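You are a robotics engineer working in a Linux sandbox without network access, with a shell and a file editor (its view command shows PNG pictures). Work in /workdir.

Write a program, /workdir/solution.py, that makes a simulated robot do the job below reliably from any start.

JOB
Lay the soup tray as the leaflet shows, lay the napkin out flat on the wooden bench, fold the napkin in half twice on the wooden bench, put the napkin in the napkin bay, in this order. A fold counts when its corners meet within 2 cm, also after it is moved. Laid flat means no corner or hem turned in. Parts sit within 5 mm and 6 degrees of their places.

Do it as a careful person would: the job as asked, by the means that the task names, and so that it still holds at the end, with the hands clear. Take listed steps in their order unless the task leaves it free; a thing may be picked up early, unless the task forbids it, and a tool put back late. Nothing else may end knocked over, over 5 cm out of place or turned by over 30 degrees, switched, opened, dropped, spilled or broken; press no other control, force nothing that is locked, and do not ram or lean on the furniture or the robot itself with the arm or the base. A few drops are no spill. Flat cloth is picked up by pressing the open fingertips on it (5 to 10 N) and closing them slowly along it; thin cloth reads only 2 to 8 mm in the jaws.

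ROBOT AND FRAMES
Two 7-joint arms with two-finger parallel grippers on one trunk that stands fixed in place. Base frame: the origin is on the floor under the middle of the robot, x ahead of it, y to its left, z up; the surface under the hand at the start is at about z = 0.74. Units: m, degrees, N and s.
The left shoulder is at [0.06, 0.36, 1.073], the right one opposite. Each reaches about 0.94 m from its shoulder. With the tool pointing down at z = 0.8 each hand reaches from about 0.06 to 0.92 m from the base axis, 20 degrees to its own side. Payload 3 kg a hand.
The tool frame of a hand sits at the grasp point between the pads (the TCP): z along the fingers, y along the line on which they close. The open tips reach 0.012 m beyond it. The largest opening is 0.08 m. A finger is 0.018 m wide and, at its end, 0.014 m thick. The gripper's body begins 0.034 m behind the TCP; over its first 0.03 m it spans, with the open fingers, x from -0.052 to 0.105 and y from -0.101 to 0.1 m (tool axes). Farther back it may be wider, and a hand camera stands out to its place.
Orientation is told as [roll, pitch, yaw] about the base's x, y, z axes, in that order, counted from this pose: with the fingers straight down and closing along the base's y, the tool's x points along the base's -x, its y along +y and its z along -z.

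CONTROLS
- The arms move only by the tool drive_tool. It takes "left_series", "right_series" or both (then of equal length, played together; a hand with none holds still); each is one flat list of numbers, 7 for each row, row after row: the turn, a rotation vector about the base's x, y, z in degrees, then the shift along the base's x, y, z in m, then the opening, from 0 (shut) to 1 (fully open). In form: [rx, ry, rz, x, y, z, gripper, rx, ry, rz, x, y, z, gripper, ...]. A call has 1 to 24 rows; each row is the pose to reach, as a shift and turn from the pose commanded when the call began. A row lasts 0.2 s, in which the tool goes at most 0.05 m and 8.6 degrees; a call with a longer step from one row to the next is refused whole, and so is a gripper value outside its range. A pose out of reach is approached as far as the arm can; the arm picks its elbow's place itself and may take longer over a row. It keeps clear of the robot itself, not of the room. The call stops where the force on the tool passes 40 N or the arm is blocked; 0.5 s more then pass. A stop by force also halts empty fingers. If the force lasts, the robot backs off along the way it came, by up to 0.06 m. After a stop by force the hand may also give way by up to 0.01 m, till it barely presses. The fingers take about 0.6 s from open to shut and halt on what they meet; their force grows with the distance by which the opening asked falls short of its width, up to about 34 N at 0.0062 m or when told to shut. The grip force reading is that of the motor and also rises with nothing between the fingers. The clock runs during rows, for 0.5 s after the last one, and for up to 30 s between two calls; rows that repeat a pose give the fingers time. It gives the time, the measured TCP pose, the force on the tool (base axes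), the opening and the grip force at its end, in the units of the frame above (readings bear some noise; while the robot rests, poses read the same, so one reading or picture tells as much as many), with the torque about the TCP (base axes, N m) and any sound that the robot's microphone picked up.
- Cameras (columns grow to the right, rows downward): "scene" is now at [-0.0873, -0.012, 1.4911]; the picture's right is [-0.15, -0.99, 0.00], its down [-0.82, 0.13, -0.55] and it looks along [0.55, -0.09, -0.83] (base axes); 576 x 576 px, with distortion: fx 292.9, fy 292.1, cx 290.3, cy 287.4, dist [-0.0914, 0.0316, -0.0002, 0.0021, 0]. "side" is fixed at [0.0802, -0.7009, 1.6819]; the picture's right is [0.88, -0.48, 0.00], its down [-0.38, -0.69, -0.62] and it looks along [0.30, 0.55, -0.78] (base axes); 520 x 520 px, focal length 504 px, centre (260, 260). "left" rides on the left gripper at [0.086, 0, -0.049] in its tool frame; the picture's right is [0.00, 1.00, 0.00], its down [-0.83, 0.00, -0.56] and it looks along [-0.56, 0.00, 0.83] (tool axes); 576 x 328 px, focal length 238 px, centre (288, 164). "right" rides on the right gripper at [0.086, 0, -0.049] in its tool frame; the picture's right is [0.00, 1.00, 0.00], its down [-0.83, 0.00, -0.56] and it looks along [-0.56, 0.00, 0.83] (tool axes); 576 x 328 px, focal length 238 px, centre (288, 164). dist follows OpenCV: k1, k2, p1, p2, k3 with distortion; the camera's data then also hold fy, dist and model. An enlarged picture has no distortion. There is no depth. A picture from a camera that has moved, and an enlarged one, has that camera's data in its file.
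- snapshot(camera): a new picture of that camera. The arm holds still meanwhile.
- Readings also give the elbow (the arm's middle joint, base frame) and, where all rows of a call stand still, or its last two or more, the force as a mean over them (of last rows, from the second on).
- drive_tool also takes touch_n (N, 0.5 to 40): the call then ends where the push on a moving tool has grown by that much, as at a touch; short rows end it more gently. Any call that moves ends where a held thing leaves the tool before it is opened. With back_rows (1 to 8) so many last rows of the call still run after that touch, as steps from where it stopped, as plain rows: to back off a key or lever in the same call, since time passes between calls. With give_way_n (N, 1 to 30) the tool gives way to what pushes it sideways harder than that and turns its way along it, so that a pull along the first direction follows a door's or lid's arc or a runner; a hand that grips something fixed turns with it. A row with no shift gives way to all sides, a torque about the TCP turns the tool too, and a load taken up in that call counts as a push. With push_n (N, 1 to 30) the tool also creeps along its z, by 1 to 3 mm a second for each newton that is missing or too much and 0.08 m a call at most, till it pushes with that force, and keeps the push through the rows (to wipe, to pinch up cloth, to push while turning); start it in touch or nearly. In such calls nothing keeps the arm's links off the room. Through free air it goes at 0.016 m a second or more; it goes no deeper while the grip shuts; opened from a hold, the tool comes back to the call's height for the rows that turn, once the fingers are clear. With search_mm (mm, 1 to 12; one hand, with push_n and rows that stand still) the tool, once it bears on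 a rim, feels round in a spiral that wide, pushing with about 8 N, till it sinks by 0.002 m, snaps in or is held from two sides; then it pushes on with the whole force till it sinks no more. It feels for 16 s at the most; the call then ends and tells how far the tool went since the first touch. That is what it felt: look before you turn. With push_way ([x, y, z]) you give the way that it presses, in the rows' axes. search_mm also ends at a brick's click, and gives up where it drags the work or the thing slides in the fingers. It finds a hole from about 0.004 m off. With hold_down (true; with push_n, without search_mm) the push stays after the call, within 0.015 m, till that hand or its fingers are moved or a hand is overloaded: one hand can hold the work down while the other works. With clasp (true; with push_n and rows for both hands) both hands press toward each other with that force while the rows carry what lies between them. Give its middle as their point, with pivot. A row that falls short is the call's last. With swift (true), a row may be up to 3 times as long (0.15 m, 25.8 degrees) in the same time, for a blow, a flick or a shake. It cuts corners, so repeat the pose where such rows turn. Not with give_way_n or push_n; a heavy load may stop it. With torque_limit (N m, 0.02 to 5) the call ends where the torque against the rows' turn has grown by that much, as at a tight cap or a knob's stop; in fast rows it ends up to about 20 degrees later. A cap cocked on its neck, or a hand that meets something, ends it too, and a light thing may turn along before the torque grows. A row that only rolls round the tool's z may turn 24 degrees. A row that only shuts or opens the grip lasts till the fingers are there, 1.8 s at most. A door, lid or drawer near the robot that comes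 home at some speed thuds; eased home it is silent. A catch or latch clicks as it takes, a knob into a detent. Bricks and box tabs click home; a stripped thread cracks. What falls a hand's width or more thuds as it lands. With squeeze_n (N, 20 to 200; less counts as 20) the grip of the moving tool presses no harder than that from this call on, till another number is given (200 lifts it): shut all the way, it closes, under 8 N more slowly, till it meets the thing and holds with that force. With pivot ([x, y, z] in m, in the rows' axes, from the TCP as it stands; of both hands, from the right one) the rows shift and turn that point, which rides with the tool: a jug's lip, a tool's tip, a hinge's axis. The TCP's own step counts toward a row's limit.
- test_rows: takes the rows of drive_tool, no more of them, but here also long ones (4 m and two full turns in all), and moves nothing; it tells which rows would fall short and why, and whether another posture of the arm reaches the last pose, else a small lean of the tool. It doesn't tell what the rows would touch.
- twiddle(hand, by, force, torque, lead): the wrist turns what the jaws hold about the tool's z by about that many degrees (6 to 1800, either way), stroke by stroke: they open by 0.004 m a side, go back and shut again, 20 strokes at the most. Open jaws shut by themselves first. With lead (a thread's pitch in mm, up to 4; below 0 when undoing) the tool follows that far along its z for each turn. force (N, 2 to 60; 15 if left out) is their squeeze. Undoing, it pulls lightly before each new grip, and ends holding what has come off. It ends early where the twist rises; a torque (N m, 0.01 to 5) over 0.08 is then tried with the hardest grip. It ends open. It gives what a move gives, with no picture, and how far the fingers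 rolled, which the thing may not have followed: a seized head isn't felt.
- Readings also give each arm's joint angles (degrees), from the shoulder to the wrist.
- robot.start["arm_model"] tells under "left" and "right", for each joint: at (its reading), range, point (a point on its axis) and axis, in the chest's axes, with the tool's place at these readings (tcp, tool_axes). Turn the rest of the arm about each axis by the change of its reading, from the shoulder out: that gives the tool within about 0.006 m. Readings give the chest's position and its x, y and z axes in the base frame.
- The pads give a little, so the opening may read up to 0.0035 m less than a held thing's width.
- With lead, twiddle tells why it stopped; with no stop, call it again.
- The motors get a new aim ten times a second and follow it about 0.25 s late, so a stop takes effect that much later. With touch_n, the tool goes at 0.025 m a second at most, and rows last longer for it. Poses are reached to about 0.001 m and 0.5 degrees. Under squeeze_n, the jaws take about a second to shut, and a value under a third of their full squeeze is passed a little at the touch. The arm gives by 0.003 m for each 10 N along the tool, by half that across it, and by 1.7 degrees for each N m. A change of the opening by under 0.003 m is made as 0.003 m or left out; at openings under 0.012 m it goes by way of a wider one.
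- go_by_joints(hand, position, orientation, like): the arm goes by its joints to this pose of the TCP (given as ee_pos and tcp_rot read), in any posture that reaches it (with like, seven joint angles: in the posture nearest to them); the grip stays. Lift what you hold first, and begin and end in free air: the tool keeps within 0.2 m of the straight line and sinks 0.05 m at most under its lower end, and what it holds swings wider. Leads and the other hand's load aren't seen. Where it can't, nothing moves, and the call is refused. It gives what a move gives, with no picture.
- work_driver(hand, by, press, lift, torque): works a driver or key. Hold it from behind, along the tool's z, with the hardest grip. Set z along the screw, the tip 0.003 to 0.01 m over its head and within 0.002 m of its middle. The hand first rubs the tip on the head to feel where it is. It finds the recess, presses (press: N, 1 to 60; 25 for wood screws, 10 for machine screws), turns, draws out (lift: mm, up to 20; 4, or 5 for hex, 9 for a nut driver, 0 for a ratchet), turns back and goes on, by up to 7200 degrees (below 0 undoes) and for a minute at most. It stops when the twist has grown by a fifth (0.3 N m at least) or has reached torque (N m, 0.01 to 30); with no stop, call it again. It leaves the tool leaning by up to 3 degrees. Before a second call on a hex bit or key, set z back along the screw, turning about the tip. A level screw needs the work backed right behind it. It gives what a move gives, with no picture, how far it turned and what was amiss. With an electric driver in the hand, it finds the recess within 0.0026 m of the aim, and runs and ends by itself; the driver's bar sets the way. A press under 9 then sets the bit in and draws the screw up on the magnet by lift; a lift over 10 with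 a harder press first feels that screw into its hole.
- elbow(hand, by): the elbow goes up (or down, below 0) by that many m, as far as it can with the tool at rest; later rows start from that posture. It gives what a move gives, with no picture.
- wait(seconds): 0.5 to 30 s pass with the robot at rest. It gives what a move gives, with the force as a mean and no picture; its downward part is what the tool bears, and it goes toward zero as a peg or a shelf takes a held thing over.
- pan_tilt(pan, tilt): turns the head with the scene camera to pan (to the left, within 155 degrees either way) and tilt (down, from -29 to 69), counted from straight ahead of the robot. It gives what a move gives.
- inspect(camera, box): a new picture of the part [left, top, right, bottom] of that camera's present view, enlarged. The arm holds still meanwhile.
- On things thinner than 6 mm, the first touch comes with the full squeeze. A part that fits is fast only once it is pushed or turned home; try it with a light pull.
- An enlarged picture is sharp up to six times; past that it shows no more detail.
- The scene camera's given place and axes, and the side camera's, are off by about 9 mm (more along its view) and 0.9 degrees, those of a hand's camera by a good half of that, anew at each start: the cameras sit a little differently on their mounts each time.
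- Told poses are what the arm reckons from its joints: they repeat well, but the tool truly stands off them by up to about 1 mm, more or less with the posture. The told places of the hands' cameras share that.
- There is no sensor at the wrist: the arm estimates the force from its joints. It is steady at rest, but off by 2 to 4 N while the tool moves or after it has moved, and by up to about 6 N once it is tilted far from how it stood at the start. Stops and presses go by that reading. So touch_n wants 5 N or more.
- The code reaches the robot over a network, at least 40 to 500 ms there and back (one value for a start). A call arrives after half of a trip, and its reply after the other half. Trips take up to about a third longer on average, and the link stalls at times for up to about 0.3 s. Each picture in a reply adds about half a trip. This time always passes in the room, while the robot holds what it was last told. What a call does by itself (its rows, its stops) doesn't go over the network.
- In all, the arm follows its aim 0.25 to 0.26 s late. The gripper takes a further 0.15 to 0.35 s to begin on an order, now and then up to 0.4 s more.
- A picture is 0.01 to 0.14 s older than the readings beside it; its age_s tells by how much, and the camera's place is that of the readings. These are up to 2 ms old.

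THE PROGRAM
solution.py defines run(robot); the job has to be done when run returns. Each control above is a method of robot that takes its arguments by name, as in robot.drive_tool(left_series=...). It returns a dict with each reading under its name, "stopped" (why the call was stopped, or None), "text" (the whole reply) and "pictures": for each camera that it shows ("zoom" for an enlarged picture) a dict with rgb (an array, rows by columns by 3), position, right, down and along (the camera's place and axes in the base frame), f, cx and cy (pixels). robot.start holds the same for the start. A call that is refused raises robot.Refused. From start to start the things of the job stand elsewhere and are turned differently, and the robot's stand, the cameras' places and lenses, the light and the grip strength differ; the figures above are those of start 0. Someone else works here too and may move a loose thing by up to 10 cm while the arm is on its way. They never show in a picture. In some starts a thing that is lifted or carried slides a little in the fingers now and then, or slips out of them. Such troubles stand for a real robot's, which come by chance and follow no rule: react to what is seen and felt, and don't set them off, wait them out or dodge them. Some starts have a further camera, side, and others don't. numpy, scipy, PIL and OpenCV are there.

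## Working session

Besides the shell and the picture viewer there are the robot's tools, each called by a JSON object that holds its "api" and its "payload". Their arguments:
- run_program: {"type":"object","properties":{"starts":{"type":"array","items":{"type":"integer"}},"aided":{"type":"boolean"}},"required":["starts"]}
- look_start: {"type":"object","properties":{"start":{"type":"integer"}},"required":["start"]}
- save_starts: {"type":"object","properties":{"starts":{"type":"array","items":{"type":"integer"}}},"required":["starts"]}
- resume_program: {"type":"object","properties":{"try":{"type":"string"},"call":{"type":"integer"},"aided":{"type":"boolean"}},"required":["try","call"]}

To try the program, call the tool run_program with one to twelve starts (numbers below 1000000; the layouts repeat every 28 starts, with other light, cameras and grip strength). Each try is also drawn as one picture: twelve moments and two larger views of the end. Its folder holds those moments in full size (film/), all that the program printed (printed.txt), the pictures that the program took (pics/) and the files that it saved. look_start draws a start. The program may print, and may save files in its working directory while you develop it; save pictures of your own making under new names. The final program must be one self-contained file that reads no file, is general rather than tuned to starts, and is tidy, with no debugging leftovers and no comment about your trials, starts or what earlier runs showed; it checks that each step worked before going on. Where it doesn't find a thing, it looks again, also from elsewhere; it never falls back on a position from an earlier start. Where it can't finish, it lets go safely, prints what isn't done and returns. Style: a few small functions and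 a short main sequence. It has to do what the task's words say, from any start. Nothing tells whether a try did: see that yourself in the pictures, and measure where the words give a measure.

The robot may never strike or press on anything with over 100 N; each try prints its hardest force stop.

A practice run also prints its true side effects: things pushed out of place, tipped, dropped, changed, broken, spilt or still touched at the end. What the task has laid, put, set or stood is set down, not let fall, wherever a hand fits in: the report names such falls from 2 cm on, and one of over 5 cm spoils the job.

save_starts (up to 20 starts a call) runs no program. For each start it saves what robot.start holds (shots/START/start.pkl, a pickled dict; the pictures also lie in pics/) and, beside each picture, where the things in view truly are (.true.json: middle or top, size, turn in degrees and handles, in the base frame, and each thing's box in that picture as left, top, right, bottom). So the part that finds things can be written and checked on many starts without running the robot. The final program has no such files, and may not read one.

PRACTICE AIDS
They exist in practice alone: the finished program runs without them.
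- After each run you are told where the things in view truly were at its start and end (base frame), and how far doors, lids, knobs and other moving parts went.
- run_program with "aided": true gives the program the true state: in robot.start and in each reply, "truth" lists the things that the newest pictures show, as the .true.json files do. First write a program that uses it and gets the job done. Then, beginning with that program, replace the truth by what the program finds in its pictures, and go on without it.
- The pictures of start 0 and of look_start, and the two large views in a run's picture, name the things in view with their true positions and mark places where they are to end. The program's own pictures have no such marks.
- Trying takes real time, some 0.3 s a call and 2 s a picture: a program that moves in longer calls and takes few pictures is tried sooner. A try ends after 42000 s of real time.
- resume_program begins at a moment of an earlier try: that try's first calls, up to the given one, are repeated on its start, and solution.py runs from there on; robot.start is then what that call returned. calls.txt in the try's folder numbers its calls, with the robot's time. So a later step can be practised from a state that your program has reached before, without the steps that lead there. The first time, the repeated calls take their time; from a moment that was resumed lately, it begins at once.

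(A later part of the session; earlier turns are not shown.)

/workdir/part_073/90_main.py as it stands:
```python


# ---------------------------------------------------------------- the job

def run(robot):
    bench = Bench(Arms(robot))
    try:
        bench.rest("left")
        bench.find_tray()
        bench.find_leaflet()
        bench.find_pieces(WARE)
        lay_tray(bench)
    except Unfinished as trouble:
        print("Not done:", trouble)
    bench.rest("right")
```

```bash
cd /workdir && cat part/10_basics.py part/20_views.py part/25_arms.py part/90_main.py
```

```text
"""Lay the soup tray, then spread the napkin, fold it twice and put it in the napkin bay."""
import contextlib
import copy
import itertools

import cv2
import numpy as np
from scipy.ndimage import gaussian_filter1d, map_coordinates, maximum_filter1d, uniform_filter1d
from scipy.optimize import least_squares
from scipy.spatial.transform import Rotation as Rot

BENCH = 0.74
UP = np.array([0.0, 0.0, 1.0])
DOWN = np.diag([-1.0, 1.0, -1.0])
HANDS = ("left", "right")


class Unfinished(Exception):
    """A step that could not be done."""


def require(condition, trouble):
    if not condition:
        raise Unfinished(trouble)


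# ---------------------------------------------------------------- geometry

def unit(v):
    return v / (np.linalg.norm(v, axis=-1, keepdims=True) + 1e-12)


def at(xy, z):
    return np.array([xy[0], xy[1], z])


def heading(v):
    return np.degrees(np.arctan2(v[1], v[0]))


def towards(degrees):
    return np.array([np.cos(np.radians(degrees)), np.sin(np.radians(degrees))])


def turn(axis, degrees):
    return Rot.from_rotvec(unit(np.asarray(axis, float)) * degrees, degrees=True).as_matrix()


def angle(a, b):
    return np.degrees(np.arccos(np.clip(unit(a) @ unit(b), -1, 1)))


def swing(a, b):
    """The smallest rotation that takes direction a to direction b."""
    axis = np.cross(a, b)
    return turn(axis if np.linalg.norm(axis) > 1e-9 else np.cross(a, [0.6, 0.8, 0.01]), angle(a, b))


def tool(yaw, pitch=0.0):
    """Fingers down, the camera towards yaw + 180; pitch raises the camera's side."""
    return turn(UP, yaw) @ turn([0, 1, 0], pitch) @ DOWN


def distance(a, b):
    return np.linalg.norm(np.subtract(a[:2], b[:2]))


def ramp(values, low, high):
    return np.clip((values - low) / (high - low), 0, 1)


# ---------------------------------------------------------------- pictures

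class View:
    """A picture and its camera; mount is the camera's offset (turn, shift) in its own axes.

    tint holds log(red / green) and log(green / blue) less those of the bench's wood, light the log brightness.
    """

    def __init__(self, picture, mount=np.zeros(6), wood=(0.22, 0.35)):
        self.picture = picture
        self.rgb = picture["rgb"].astype(np.float32)
        self.smooth = cv2.GaussianBlur(self.rgb, (0, 0), 0.7)
        self.told = Rot.from_matrix([picture[k] for k in ("right", "down", "along")]).as_matrix()
        self.free = np.ones(self.rgb.shape[:2], np.uint8)
        logs = np.log(cv2.GaussianBlur(self.rgb, (0, 0), 1.0) + 6)
        self.tint = logs[..., :2] - logs[..., 1:] - wood
        self.light = logs.mean(2) - np.percentile(logs.mean(2), 70)
        self.remount(mount)

    def remount(self, mount):
        self.eye = self.picture["position"] + mount[3:] @ self.told
        self.axes = Rot.from_rotvec(-mount[:3]).as_matrix() @ self.told

    def project(self, points):
        q = (points - self.eye) @ self.axes.T
        return q[..., :2] / np.maximum(q[..., 2:], 1e-3) * self.picture["f"] + [self.picture["cx"], self.picture["cy"]]

    def sample(self, image, pixels):
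        """The image's values at these pixels, zero outside the picture."""
        flat = (pixels - 0.5).astype(np.float32).reshape(-1, pixels.shape[-2] if pixels.ndim > 2 else 1, 2)
        return cv2.remap(image, flat, None, cv2.INTER_LINEAR).reshape(pixels.shape[:-1] + image.shape[2:])

    def sees(self, points):
        return self.sample(self.free, self.project(points)) > 0

    def cover(self, points, grow=0):
        """The pixels within the points' hull, grown by so many pixels."""
        mask = np.zeros_like(self.free)
        points = points[(points - self.eye) @ self.axes[2] > 0.015]
        if len(points):
            hull = cv2.convexHull(np.int32(np.clip(self.project(points), -4000, 4000)))
            cv2.fillConvexPoly(mask, hull, 1)
            if grow:
                cv2.polylines(mask, [hull], True, 1, 2 * grow)
        return mask

    def without(self, pieces):
        """The same view with these pieces masked out."""
        view = copy.copy(self)
        for piece in pieces:
            view.free = view.free & ~self.cover(piece.skin(), 2)
        return view

    def scale(self, points):
        """Pixels for each metre at these points."""
        return self.picture["f"] / np.maximum((points - self.eye) @ self.axes[2], 0.02)


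class Edges:
    """Where a model's edges show in a view, sought along their normals within reach (m)."""

    def __init__(self, view, points, tangents, outward, reach, contrast):
        pixels = view.project(points)
        along = unit(view.project(points + 1e-4 * tangents) - pixels)
        normal = along[:, ::-1] * [1, -1]
        normal *= np.sign(((view.project(points + 1e-4 * outward) - pixels) * normal).sum(1) + 1e-12)[:, None]
        span = max(1.5, reach * np.median(view.scale(points)))
        steps = np.linspace(-span, span, 2 * int(min(3 * span, 24)) + 1)
        line = pixels[:, None] + steps[:, None] * normal[:, None]
        gap = max(0.8, span / 12) * normal[:, None]
        step = contrast(view.sample(view.smooth, line - gap), view.sample(view.smooth, line + gap))
        best = np.clip((step * (1 - 0.4 * (steps / span) ** 2)).argmax(1), 1, len(steps) - 2)
        before, peak, after = (step[np.arange(len(best)), best + k] for k in (-1, 0, 1))
        summit = np.clip((after - before) / (2 * np.maximum(2 * peak - before - after, 1e-6)), -1, 1)
        self.view, self.normal = view, normal
        self.found = pixels + (steps[best] + summit * (steps[1] - steps[0]))[:, None] * normal
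        self.shown = view.sample(view.free, line[:, [0, -1]]).all(1)
        self.weight = np.clip(peak, 0, 1) * self.shown

    def misses(self, points):
        """How far, in pixels, the points lie from the edges that were found."""
        return ((self.view.project(points) - self.found) * self.normal).sum(1)


def darker_inside(inner, outer):
    return (outer - inner).sum(-1) / 45


def much_darker_inside(inner, outer):
    return np.log((outer.sum(-1) + 25) / (inner.sum(-1) + 25)) / 0.3


def any_change(inner, outer):
    change = np.log((outer + 50) / (inner + 50))
    light = change.mean(-1, keepdims=True)
    return np.sqrt((light[..., 0] / 0.1) ** 2 + (((change - light) / 0.04) ** 2).sum(-1))


# ---------------------------------------------------------------- the arms

SHOULDER = {"left": np.array([0.06, 0.36, 1.073]), "right": np.array([0.06, -0.36, 1.073])}
LENS, SIGHT = np.array([0.086, 0.0, -0.049]), unit(np.array([-0.56, 0.0, 0.83]))
FULLY_OPEN = 0.08


def box(low, high, pitch=0.012):
    return np.array(list(itertools.product(*(np.linspace(a, b, int((b - a) / pitch) + 2) for a, b in zip(low, high)))))


BODY = np.vstack([box((-0.021, -0.102, -0.036), (0.021, 0.102, -0.035)), box((-0.02, -0.1, -0.105), (0.02, 0.1, -0.06), 0.04),
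                  box((-0.053, -0.017, -0.08), (-0.03, 0.017, -0.035), 0.02), box((0.07, -0.016, -0.07), (0.104, 0.016, -0.042), 0.02),
                  box((-0.045, -0.045, -0.15), (0.045, 0.045, -0.11), 0.05), box((-0.08, -0.08, -0.24), (0.08, 0.08, -0.17), 0.08)])
FINGER = np.vstack([box((-0.009, 0, -0.008), (0.009, 0.014, 0.012), 0.007), box((-0.01, 0.008, -0.035), (0.01, 0.026, -0.024), 0.01)])


def fingers(opening):
    return [(FINGER + [0, opening / 2, 0]) * [1, side, 1] for side in (-1, 1)]


def hand_points(opening):
    return np.vstack([BODY, *fingers(opening)])


def yaw_and_lean(hand, position, rotation):
    """The tool's yaw, taken within the range of the arm's last joint, that range's middle, and the tool's lean."""
    lean = swing(-UP, rotation[:, 2])
    middle = heading(position - 0.2 * rotation[:, 2] - SHOULDER[hand]) + (45 if hand == "right" else -45)
    yaw = middle + (heading(-(lean.T @ rotation)[:, 0]) - middle + 180) % 360 - 180
    return yaw, middle, Rot.from_matrix(lean).as_rotvec()


def stretch(hand, position, rotation):
    """How near the elbow is to fully bent or fully straight: 0 is easy, from 1 on the pose is out of reach."""
    wrist = position - 0.207 * rotation[:, 2] - SHOULDER[hand]
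    along = wrist @ rotation[:, 2]
    span = np.hypot(along, np.linalg.norm(wrist - along * rotation[:, 2]) - 0.088)
    return max(0, (0.29 - span) / 0.06, (span - 0.64) / 0.065)


def strain(hand, position, rotation):
    """The same for the elbow and the last joint together."""
    yaw, middle, _ = yaw_and_lean(hand, position, rotation)
    return max(stretch(hand, position, rotation), (abs(yaw - middle) - 100) / 45)


def eased(hand, position, rotation):
    """The pose, leant towards or away from the shoulder as far as it takes to bring it well within reach."""
    across = np.cross(UP, position - SHOULDER[hand])
    for lean in sorted(range(-40, 41, 2), key=abs):
        if stretch(hand, position, turn(across, lean) @ rotation) < 0.75:
            return position, turn(across, lean) @ rotation
    return position, rotation


def between(hand, start, end, shares):
    """Poses on the way from start to end, turning the way round that the last joint allows."""
    (yaw0, _, lean0), (yaw1, _, lean1) = yaw_and_lean(hand, *start[:2]), yaw_and_lean(hand, *end[:2])
    return [(start[0] + s * (end[0] - start[0]),
             Rot.from_rotvec(lean0 + s * (lean1 - lean0)).as_matrix() @ tool(yaw0 + s * (yaw1 - yaw0))) for s in shares]


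def viewpoint(target, span, yaw, slant):
    """The tool's pose from which its camera looks at target, slant degrees off straight down."""
    rotation = tool(yaw, 34 - slant)
    return target - rotation @ (span * SIGHT + LENS), rotation


def as_rows(origin, way):
    """The numbers for drive_tool that lead from the origin's pose through these (position, rotation, opening)."""
    return [float(value) for position, rotation, opening in way for value in (
        *Rot.from_matrix(rotation @ origin[1].T).as_rotvec(degrees=True), *(position - origin[0]), np.clip(opening / FULLY_OPEN, 0, 1))]


class Arms:
    """The robot, its latest readings and what has been learnt of its hand cameras."""

    def __init__(self, robot):
        self.robot, self.state, self.misses = robot, dict(robot.start), 0
        self.opening = {hand: FULLY_OPEN for hand in HANDS}
        self.mount = {hand: np.zeros(6) for hand in HANDS}
        self.wood = {hand: np.array([0.22, 0.35]) for hand in HANDS}

    def pose(self, hand):
        rotation = Rot.from_euler("xyz", self.state[hand + "_tcp_rot"], degrees=True).as_matrix() @ DOWN
        return np.array(self.state[hand + "_ee_pos"]), rotation

    def width(self, hand):
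        return self.state[hand + "_gripper_width"]

    def path(self, goals, step, rows):
        """Rows of (position, rotation, opening) for each hand; None in a goal keeps what was before."""
        now = {hand: (*self.pose(hand), self.opening[hand]) for hand in goals[0]}
        path = {hand: [] for hand in now}
        for goal in goals:
            ends = {hand: tuple(a if b is None else b for a, b in itertools.zip_longest(now[hand], goal[hand])) for hand in now}
            count = rows
            for hand in now:
                sweep = [Rot.from_matrix(r) for _, r in between(hand, now[hand], ends[hand], np.linspace(0, 1, 7))]
                degrees = 6 * max(np.degrees((a.inv() * b).magnitude()) for a, b in zip(sweep, sweep[1:]))
                count = max(count, int(degrees / 8) + 1, int(np.linalg.norm(ends[hand][0] - now[hand][0]) / step) + 1)
            shares = np.arange(1, count + 1) / count
            for hand in now:
                openings = now[hand][2] + shares * (ends[hand][2] - now[hand][2])
                path[hand] += [(*p, o) for p, o in zip(between(hand, now[hand], ends[hand], shares), openings)]
            now = ends
        return path

    def go(self, *goals, step=0.045, rows=1, hold=0, **options):
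        """Drive through the goals, each {hand: (position, rotation, opening)}. Returns why it stopped, or None."""
        path = {hand: way + way[-1:] * hold for hand, way in self.path(goals, step, rows).items()}
        origin = {hand: self.pose(hand) for hand in path}
        for first in range(0, len(next(iter(path.values()))), 24):
            series = {}
            for hand, way in path.items():
                part = way[first:first + 24]
                series[hand + "_series"] = as_rows(origin[hand], part)
                origin[hand], self.opening[hand] = part[-1][:2], part[-1][2]
            self.state.update(self.robot.drive_tool(**series, **options))
            note_move(self, path, origin, options)  # DEV
            if self.state["stopped"]:
                return self.state["stopped"]
            if "push_n" not in options and not all(self.is_at(hand, *origin[hand]) for hand in path):
                return "fell short"
        return None

    def shut(self, hands):
        """Shut the fingers till they grip with their full force."""
        for _ in range(4):
            if not self.go({hand: (None, None, 0.0) for hand in hands}, hold=2) and all(
                    self.state[hand + "_grip_force"] > 15 for hand in hands):
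                return

    def is_at(self, hand, position, rotation):
        here, turned = self.pose(hand)
        return np.linalg.norm(here - position) < 0.008 and Rot.from_matrix(turned @ rotation.T).magnitude() < 0.06

    def repose(self, hand, position, rotation):
        """Go by the joints, through free air, into the arm's natural posture for this pose."""
        yaw, middle, _ = yaw_and_lean(hand, position, rotation)
        side = 1 if hand == "right" else -1
        like = [side * (middle - side * 45), 10, 0, 125, 0, 45, side * (middle - yaw) - 45]
        try:
            self.state.update(self.robot.go_by_joints(
                hand=hand, position=position.tolist(), like=[float(joint) for joint in like],
                orientation=Rot.from_matrix(rotation @ DOWN).as_euler("xyz", degrees=True).tolist()))
            note("repose", hand, position, self.state[hand + "_joint angles"])  # DEV
        except self.robot.Refused:
            note("repose refused", hand, position)  # DEV
            return False
        return self.is_at(hand, position, rotation)

    def look(self, hand, part=None):
        """A picture by this hand's camera, or an enlarged part of one, with its own fingers masked out."""
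        reply = self.robot.snapshot(camera=hand) if part is None else self.robot.inspect(camera=hand, box=part)
        view = View(reply["pictures"][hand if part is None else "zoom"], self.mount[hand], self.wood[hand])
        position, rotation = self.pose(hand)
        for finger in fingers(self.width(hand)):
            view.free &= ~view.cover(finger @ rotation.T + position, 7)
        note_view(self, hand, reply, view)  # DEV
        return view


# ---------------------------------------------------------------- the job

def look_round(bench):
    """Find the tray with each hand's camera, the bench's edges, the leaflet and the tableware."""
    bench.rest("right")
    bench.find_tray("left")
    bench.find_edges()
    bench.rest("left")
    bench.find_tray("right")
    bench.find_leaflet()
    bench.find_pieces(WARE)


def stand_clear(bench):
    """Set down whatever is still held and take both hands away."""
    arms = bench.arms
    if bench.held:
        descend(arms, "right", at(arms.pose("right")[0], BENCH + 0.012), arms.pose("right")[1])
        let_go(arms, min(WIDTHS[bench.held.kind] + 0.009, FULLY_OPEN))
        bench.held = None
    for step in (withdraw, lambda bench: bench.rest("right"), lambda bench: bench.rest("left")):
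        with contextlib.suppress(Unfinished):
            step(bench)


def run(robot):
    bench = Bench(Arms(robot))
    steps = [(look_round, "find the things"), (lay_tray, "lay the tray"),
             (serve_napkin, "lay the napkin flat, fold it twice and put it in its bay"), (check_tray, "check the tray once more")]
    try:
        while steps:
            steps[0][0](bench)
            note_step(bench, steps[0][1])  # DEV
            steps.pop(0)
    except (Unfinished, robot.Refused) as trouble:
        print(f"Stopped, because {trouble}. Not done:", "; ".join(name for _, name in steps))
    stand_clear(bench)
```

```bash
cd /workdir && cat part/70_napkin.py part/80_holding.py
```

```text
# ---------------------------------------------------------------- seeing the napkin

SIDE, PIXEL = 0.30, 0.001


class Sheet:
    """The napkin as seen from straight above. Its outline runs anticlockwise, in steps of 4 mm."""

    def __init__(self, view, middle, z):
        self.view, self.corner = view, np.asarray(middle[:2]) - 0.4
        tint, free = (ground(view, image, z, self.corner, (800, 800), PIXEL) for image in (view.tint, view.free))
        self.white = ramp(tint[..., 0], 0.8, 0.2).astype(np.float32)
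        red = cv2.morphologyEx(np.uint8((tint[..., 0] > 0.4) & (tint[..., 1] < 0.05)) & free, cv2.MORPH_OPEN, np.ones((3, 3)))
        cloth = (tint[..., 0] - 2 * tint[..., 1] > 0.36) & cv2.dilate(red, disc(0.014)) & free
        cloth = cv2.morphologyEx(cloth, cv2.MORPH_CLOSE, disc(0.014))
        rim = max(cv2.findContours(cloth, cv2.RETR_EXTERNAL, cv2.CHAIN_APPROX_NONE)[0], key=cv2.contourArea, default=np.zeros((1, 1, 2), int))
        self.mask = cv2.fillPoly(np.zeros_like(cloth), [rim], 1)
        self.share = self.mask.sum() * (PIXEL / SIDE) ** 2
        self.whole = not (cv2.dilate(self.mask, disc(0.008)) > free).any()
        rim = gaussian_filter1d(self.corner + PIXEL * rim[:, 0, ::-1], 2.5, axis=0, mode="wrap")
        run = np.r_[0, np.cumsum(np.linalg.norm(np.diff(rim, axis=0), axis=1))]
        self.outline = np.array([np.interp(np.arange(0, run[-1] + 1e-6, 0.004), run, rim[:, k]) for k in (0, 1)]).T
        self.inward = unit(np.roll(self.outline, -2, 0) - np.roll(self.outline, 2, 0))[:, ::-1] * [-1, 1]
        self.middle = (self.outline.min(0) + self.outline.max(0)) / 2

    def sample(self, image, xy):
        return map_coordinates(image, np.moveaxis((xy - self.corner) / PIXEL, -1, 0), order=1)

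    def hems(self):
        """How much each place of the outline is a hem: red at first, with a white line running along behind."""
        depths = np.arange(0.008, 0.043, 0.002)
        inward = unit(gaussian_filter1d(self.inward, 2, axis=0, mode="wrap"))
        across = self.sample(self.white * self.mask, self.outline[:, None] + depths[:, None] * inward[:, None])
        across = uniform_filter1d(across, 10, axis=0, mode="wrap")
        return ramp(across[:, depths > 0.024].max(1) - across[:, depths < 0.021].max(1), 0.2, 0.5)

    def grain(self):
        """How much each place of the outline runs along the lines of the pattern."""
        dx, dy = np.gradient(cv2.GaussianBlur(self.white, (0, 0), 2)) * cv2.erode(self.mask, disc(0.012))
        size, bearing = np.hypot(dx, dy), 4 * np.arctan2(dy, dx)
        total, cos, sin = (self.sample(cv2.GaussianBlur(size * part, (0, 0), 12), self.outline + 0.02 * self.inward)
                           for part in (1, np.cos(bearing), np.sin(bearing)))
        bearing = 4 * np.arctan2(*gaussian_filter1d(self.inward, 3, axis=0, mode="wrap").T[::-1])
        return ramp((cos * np.cos(bearing) + sin * np.sin(bearing)) / (total + 1e-6), 0.1, 0.5)

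    def tips(self):
        """The square corners of the outline that look like the napkin's own: {place in the outline: point}."""
        outline, depths, tips = self.outline, np.arange(0.006, 0.058, 0.002), {}
        lines = [np.exp(-((depths - margin) / 0.005) ** 2) for margin in np.arange(0.024, 0.043, 0.003)]
        jut = ((np.roll(outline, 8, 0) / 2 + np.roll(outline, -8, 0) / 2 - outline) * self.inward).sum(1)
        for k in np.flatnonzero((jut > 0.012) & (jut == maximum_filter1d(jut, 11, mode="wrap"))):
            ahead, behind = (outline[(k + way * np.array([3, 7, 12])) % len(outline)] for way in (1, -1))
            a, b = unit(ahead[2] - ahead[0]), unit(behind[2] - behind[0])
            if 55 < angle(a, b) < 125:
                point = ahead[1] + a * np.linalg.solve(np.c_[a, -b], behind[1] - ahead[1])[0]
                white = self.sample(self.white * self.mask, point + depths[:, None, None] * a + depths[:, None] * b)
                if max(np.corrcoef(white.ravel(), np.maximum.outer(p, q).ravel())[0, 1] for p in lines for q in lines) > 0.62:
                    tips[k] = point
        return tips

    def corner_near(self, xy, ways):
        """The corner about here between the edges that face these two ways, or None."""
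        axes = towards(np.array(ways)).T
        near = (self.outline - xy) @ axes.T
        near = near[abs(near).max(1) < 0.08]
        tip = near[near.sum(1).argmax()] if len(near) else np.ones(2)
        return xy + near[np.linalg.norm(near - tip, axis=1) < 0.009].max(0) @ axes if abs(tip).max() < 0.05 else None

    def corners(self, line):
        """The corners of the quadrangle that fits the outline, anticlockwise; the first side runs about along line."""
        slope = -cv2.minAreaRect(np.float32(self.outline * [1000, -1000]))[2]
        slope += 90 * round((line - slope) / 90)
        lines = []
        for a in slope + np.arange(0, 360, 90):
            along, depth = (self.outline @ np.array([towards(a), towards(a + 90)]).T).T
            along, depth = ramp(along, along.min(), along.max()), ramp(depth, depth.min(), depth.max())
            side = self.outline[(abs(along - 0.5) < 0.36) & (depth < 0.4)]
            dx, dy, x, y = cv2.fitLine(np.float32(side * 1000), cv2.DIST_HUBER, 2, 0.01, 0.01)[:, 0]
            lines.append(np.cross([x / 1000, y / 1000, 1], [dx, dy, 0]))
        crossings = np.cross(np.roll(lines, 1, axis=0), lines)
        return crossings[:, :2] / crossings[:, 2:]


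def look_at_napkin(bench, xy, span=0.42):
    """The napkin as the left camera shows it from above, sought from this place on."""
    for place in (xy, (0.75, bench.left - 0.2), (0.45, bench.left - 0.22), bench.tray, (0.8, bench.left - 0.25)):
        for _ in range(5):
            slant = np.clip((place[0] - 0.55) * 120, 0, 30)
            view = bench.view("left", np.add(place[:2], (0.1 * span, 0)), span, 0, slant)
            sheet = Sheet(view.without(bench.pieces), place, FLOOR if bench.is_on_tray(place) else BENCH + 0.001)
            note_sheet(sheet)  # DEV
            if sheet.share < 0.06:
                break
            if sheet.whole and distance(sheet.middle, place) < 0.12:
                return sheet
            place, span = sheet.middle + 0.5 * (not sheet.whole) * (sheet.middle - place[:2]), min(span + 0.03, 0.5)
        else:
            return sheet
    raise Unfinished("the napkin was not found")


# ---------------------------------------------------------------- handling the napkin

# The fingers, opened by GAPE, gather a pleat that is PLEAT wide, FOOT from the hem and INSET from the corner.
GAPE, PLEAT, FOOT, INSET = 0.046, 0.038, 0.019, 0.011
PUSH, FIRM_PUSH = 9, 16
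DROP = SIDE - PLEAT - FOOT
HANG = DROP + 0.035
STANDBY = (np.array([0.38, -0.18, 1.03]), tool(60))


def fingertips(xy, z, rotation, way=0, tilt=0):
    """The pose with the fingertips z above this place of the bench and the hand leant by tilt towards way."""
    rotation = turn(at(towards(way + 90), 0), tilt) @ rotation
    return at(xy, BENCH + z) - 0.012 * rotation[:, 2], rotation


class Hold:
    """Both hands at a hem, half a span from its middle. line runs from right to left hand, way out over the hem."""

    def __init__(self, middle, line, side, half):
        self.middle, self.line, self.side, self.half, self.way = np.asarray(middle), line, side, half, line + 90 * side
        self.ends = dict(zip(HANDS, middle + half * np.outer([1, -1], towards(line))))

    @classmethod
    def between(cls, a, b, inset=0.0):
        """The hold on the hem from a to b that has the cloth on its left."""
        line = (heading(b - a) + 22) % 180 - 22
        return cls((a + b) / 2, line, -np.sign(towards(line) @ (b - a)), distance(a, b) / 2 - inset)

    def to(self, middle, line):
        return Hold(middle, line, self.side, self.half)

    def wider(self, by):
        return Hold(self.middle, self.line, self.side, self.half + by)

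    def corners(self):
        return dict(zip(HANDS, self.middle + (self.half + INSET) * np.outer([1, -1], towards(self.line))))

    def poses(self, out=0.0, z=0.0, tilt=0, opening=0.0):
        """The inner fingers behind the pleat, or so far out from there. The hands lean apart for room and reach."""
        poses = {}
        for hand, outward in zip(HANDS, (self.line, self.line + 180)):
            xy = self.ends[hand] + (out + opening / 2 - PLEAT - FOOT) * towards(self.way)
            lean = max(15 * ramp(self.half, 0.11, 0.06), 20 * ramp(distance(xy, SHOULDER[hand]), 0.765, 0.83),
                       22 * ramp(self.half, 0.125, 0.09) * ramp(self.line, 85, 60) * (z > 0.085))
            pose = fingertips(xy - 0.009 * min(lean / 10, 1) * towards(outward), z + 0.009 * np.sin(np.radians(lean)),
                              tool(outward + 180, -lean), self.way, tilt)
            poses[hand] = eased(hand, *pose) if z > 0.05 else pose
        return poses

    def astride(self, z, tilt=0):
        """The open fingers over the place of the pleat."""
        return self.poses((PLEAT - GAPE) / 2, z, tilt, GAPE)

    def __str__(self):  # DEV
        return _fmt((self.middle, float(self.line), int(self.side), self.half))  # DEV


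def awkwardness(relief, poses):
    """The cost of these poses by room, by reach, and by how near the right hand is to the left shoulder."""
    cost = 0
    for hand, (position, rotation) in poses.items():
        strained = strain(hand, position, rotation)
        cost += relief.crowding(hand_points(GAPE) @ rotation.T + position) + 1.5 * strained ** 2 + 40 * max(strained - 0.9, 0)
    return cost + (150 * max(0.34 - off_left_shoulder(*poses["right"]), 0) if "right" in poses else 0)


def off_left_shoulder(position, rotation):
    return min(distance(position - back * rotation[:, 2], SHOULDER["left"]) for back in (0, 0.207))


def effort(relief, poses):
    """The cost of pressing in these poses; near its shoulder the left arm judders when it presses."""
    return awkwardness(relief, poses) + 150 * max(0.475 - off_left_shoulder(*poses["left"]), 0)


def crossing(hold, out=0.0):
    """The cost of the right arm's coming near the left one, with the hands so far out from this hold."""
    x, y = hold.middle + (out - PLEAT - FOOT) * towards(hold.way)
    excess = [(y - 0.26 - 0.0042 * hold.line) / 0.025, (x - 0.56 - 0.006 * hold.line) / 0.03, (20 - hold.line) / 20, (hold.line - 120) / 20]
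    return np.sum(np.maximum(excess, 0) ** 2)


def hold_effort(relief, hold):
    return effort(relief, hold.astride(0.008)) + crossing(hold)


def hang_effort(hold, out):
    """The cost of holding the napkin up so far out from this hold."""
    stretched = max(stretch(hand, *pose) for hand, pose in hold.poses(out, HANG).items())
    return 40 * max(stretched - 0.75, 0) + crossing(hold, out) / 2


def is_free(bench, relief, points, margin):
    """Whether all these places are on the bare bench."""
    on_bench = (points[:, 0] > bench.front + margin) & (points[:, 1] < bench.left - margin)
    return on_bench.all() and relief.grown[(-1, *cells(points))].max() < BENCH + 0.005


def creases(corners):
    """The holds that pinch the flat napkin up along one of its two middle lines, to be drawn out to either side."""
    middles = (corners + np.roll(corners, -1, 0)) / 2
    holds = [Hold.between(middles[k], middles[k - 2], INSET) for k in range(4)]
    return [hold.to(hold.middle + (FOOT + PLEAT / 2) * towards(hold.way), hold.line) for hold in holds]


def survey(bench):
    """The places where the napkin can be spread: for each, by the way that a hem faces, its cost, its hold and the cost of halving it."""
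    relief, squares = bench.relief(), []
    points = box((-0.155, -0.155, 0), (0.155, 0.155, 0), 0.03)
    for x, y, slope in itertools.product(np.arange(0.18, 0.4, 0.025), np.arange(0.18, 0.46, 0.025), range(0, 90, 10)):
        middle = np.array([bench.front + x, bench.left - y])
        if is_free(bench, relief, on_tray([*middle, slope], points), 0.015):
            corners = middle + SIDE / 2 ** 0.5 * towards(slope - 45 + np.arange(0, 360, 90)).T
            hems = [Hold.between(corners[k], corners[k - 3], INSET) for k in range(4)]
            halving = [hold_effort(relief, hold) for hold in creases(corners)[:2]]
            squares.append({slope + 90 * k: (hold_effort(relief, hem), hem, halving[k % 2]) for k, hem in enumerate(hems)})
    require(squares, "there is no room on the bench for the napkin")
    return squares


def holding(arms):
    return [hand for hand in HANDS if 0.0006 < arms.width(hand) < 0.012 and arms.opening[hand] == 0]


def hover(bench, poses, opening):
    """Bring the hands to these poses from above, one after the other and each in its natural posture."""
    arms, middle = bench.arms, np.mean([position for position, _ in poses.values()], axis=0)
    for hand, (position, rotation) in poses.items():
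        above = eased(hand, at(position + 0.05 * unit(position - middle), BENCH + 0.17), rotation)
        bench.travel(hand, *above, opening)
        arms.repose(hand, *above)
    lower = {hand: (at(position, max(position[2], BENCH + 0.06)), rotation) for hand, (position, rotation) in poses.items()}
    require(not arms.go(lower, poses, hold=1), "the hands cannot get to the napkin")


def press(arms, hands):
    """Let the fingertips sink from just above the cloth till they bear on it."""
    for rows, push in ((5, 7), (3, PUSH), (3, PUSH), (3, PUSH), (3, PUSH)):
        before = [arms.pose(hand)[0][2] for hand in hands]
        require(not arms.go({hand: () for hand in hands}, rows=rows, push_n=push), "the fingers met something hard")
        if push == PUSH and all(z - arms.pose(hand)[0][2] < 0.0015 or arms.state[hand + "_contact_force"][2] > 7 for z, hand in zip(before, hands)):
            return


def work_fingers(arms, hands, opening, outward, push=PUSH):
    """Open or close the fingers slowly while they press; with outward, only the finger on that side moves."""
    goal = {}
    for hand in hands:
        position, rotation = arms.pose(hand)
        goal[hand] = position + (opening - arms.opening[hand]) / 2 * (rotation[:2, 1] @ outward) * rotation[:, 1], None, opening
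    arms.go(goal, rows=10, hold=2 * (opening > 0.012), push_n=push)


def pinch(arms, hands, outward):
    """Press the open fingertips on the cloth, close them slowly along it and grip what they have gathered."""
    press(arms, hands)
    work_fingers(arms, hands, 0.008, outward)
    arms.go({hand: (arms.pose(hand)[0] + 0.001 * UP, None, 0.0) for hand in hands}, hold=2)
    if any(arms.state[hand + "_grip_force"] < 15 for hand in hands):
        arms.go({hand: (arms.pose(hand)[0] + 0.002 * UP,) for hand in hands}, hold=3)
    if weak := [hand for hand in holding(arms) if arms.state[hand + "_grip_force"] < 8]:
        arms.go({hand: (None, None, 0.014) for hand in weak}, hold=1)
        arms.go({hand: (None, None, 0.0) for hand in weak}, hold=4)
        note("WEAK", weak, [arms.state[hand + "_grip_force"] for hand in weak])  # DEV
    note_cloth(arms, "pinched")  # DEV
    arms.misses = 0 if holding(arms) == list(hands) else arms.misses + 1
    if arms.misses and len(hands) == 2:
        press(arms, hands)
        work_fingers(arms, hands, GAPE, outward)
    require(not arms.misses, "the fingers missed the napkin")


def withdraw(bench):
    """Set down any cloth that is still held, open the fingers, and take the hands up and the right one away."""
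    arms, relief, held = bench.arms, bench.relief(), holding(bench.arms)
    if held:
        poses = {hand: arms.pose(hand) for hand in held}
        drop = -max(relief.rise(hand_points(GAPE) @ r.T + p)[1] for p, r in poses.values()) - 0.006
        arms.go({hand: (position - max(drop, 0) * UP,) for hand, (position, _) in poses.items()}, step=0.03)
        arms.go({hand: (None, None, 0.03) for hand in held}, rows=3)
    low = {hand: arms.pose(hand) for hand in HANDS if arms.pose(hand)[0][2] < BENCH + 0.12}
    if low:
        arms.go(*({hand: (at(position, BENCH + heights[hand]) - 0.02 * rotation[:, 2],) for hand, (position, rotation) in low.items()}
                  for heights in ({"left": 0.08, "right": 0.08}, {"left": 0.17, "right": 0.11})), rows=2)
    if arms.pose("right")[0][1] > STANDBY[0][1] + 0.02:
        bench.travel("right", *STANDBY)


def aim_at_corners(bench, hold):
    """The hold on the two corners that the hands' cameras show about at those of this one."""
    corners = [Sheet(bench.look(hand), xy, BENCH + 0.001).corner_near(xy, (hold.way, heading(xy - hold.middle)))
               for hand, xy in hold.corners().items()]
    note_corners(hold, corners)  # DEV
    require(all(corner is not None for corner in corners), "the napkin's corners are not where they should be")
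    return Hold((corners[0] + corners[1]) / 2, heading(corners[0] - corners[1]), hold.side, distance(*corners) / 2 - INSET)


def take(arms, hold, outward):
    """Pinch up a pleat with both hands; after a miss, with more weight on one finger or the other."""
    tilt = (0, 0.7, -0.7)[arms.misses % 3]
    require(not arms.go(hold.astride(0.012, tilt), hold=1), "the hands cannot get to the napkin")
    pinch(arms, HANDS, outward)


def carry(arms, hold, end, out, height):
    """Turn the hold till the arms do not cross, lift the napkin to this height, and bring it so far out from this end."""
    way = [hold.poses(z=0.04)]
    if hold.line < (55 if height > 0.2 else 35):
        pivot = hold.ends["right"] + 0.3 * (end.middle - hold.middle)
        way += [hold.to(pivot + hold.half * towards(line), line).poses(z=0.09) for line in np.linspace(hold.line, 60, 4)[1:]]
        hold = hold.to(pivot + hold.half * towards(60), 60)
    start = hold.to(hold.middle - (height - 0.2) * 0.7 * towards(hold.way), hold.line)
    shift = end.middle + out * towards(end.way) - start.middle
    shares = np.linspace(0, 1, int(max(abs(end.line - start.line) / 15, np.linalg.norm(shift) / 0.08)) + 2)
    way += [end.to(start.middle + s * shift, start.line + s * (end.line - start.line)).poses(z=height) for s in shares]
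    if arms.go(*way, step=0.04, hold=2) and holding(arms) == list(HANDS):
        arms.go(way[-1], step=0.04)
    note_cloth(arms, "hang")  # DEV
    if holding(arms) != list(HANDS) or max(distance(arms.pose(hand)[0], way[-1][hand][0]) for hand in HANDS) > 0.025:
        arms.go(start.poses(z=min(arms.pose("left")[0][2] - BENCH, height)), step=0.04)
        raise Unfinished("the napkin could not be carried")


def draw_taut(arms, end, out):
    """Move the hands apart till the hem between them is taut. Returns the hold with that span."""
    def span(poses):
        return distance(*(position for position, _ in poses))

    wide = end.wider(min(0.03, SIDE / 2 - INSET + 0.008 - end.half))
    arms.go(wide.poses(out, HANG), step=0.0015, touch_n=5)
    note("taut", end.half, (span(map(arms.pose, HANDS)) - span(end.poses(out, HANG).values())) / 2, arms.state["stopped"] is not None)  # DEV
    return wide.wider((span(map(arms.pose, HANDS)) - span(wide.poses(out, HANG).values())) / 2 - 0.001)


def set_down(arms, end):
    """Set the held hem down with its foot outwards, step back with the inner fingers, and draw the pleat flat with the outer ones."""
    way, outward = [(-0.008, 0.032, -20), (0, 0.022, -20), (0, 0.011, -20), (0, 0.007, 5)], towards(end.way)
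    stopped = arms.go(*(end.poses(*step) for step in way), step=0.02, hold=1)
    require(not stopped and holding(arms) == list(HANDS), "the napkin could not be set down")
    press(arms, HANDS)
    work_fingers(arms, HANDS, 0.036, -outward)
    level = {hand: (arms.pose(hand)[0] + at(0.001 * outward, -0.002), rotation) for hand, (_, rotation) in end.poses().items()}
    arms.go(level, rows=3, hold=3, push_n=FIRM_PUSH)
    work_fingers(arms, HANDS, 0.078, outward, FIRM_PUSH)
    note_snap(arms, "opened", end)  # DEV
```

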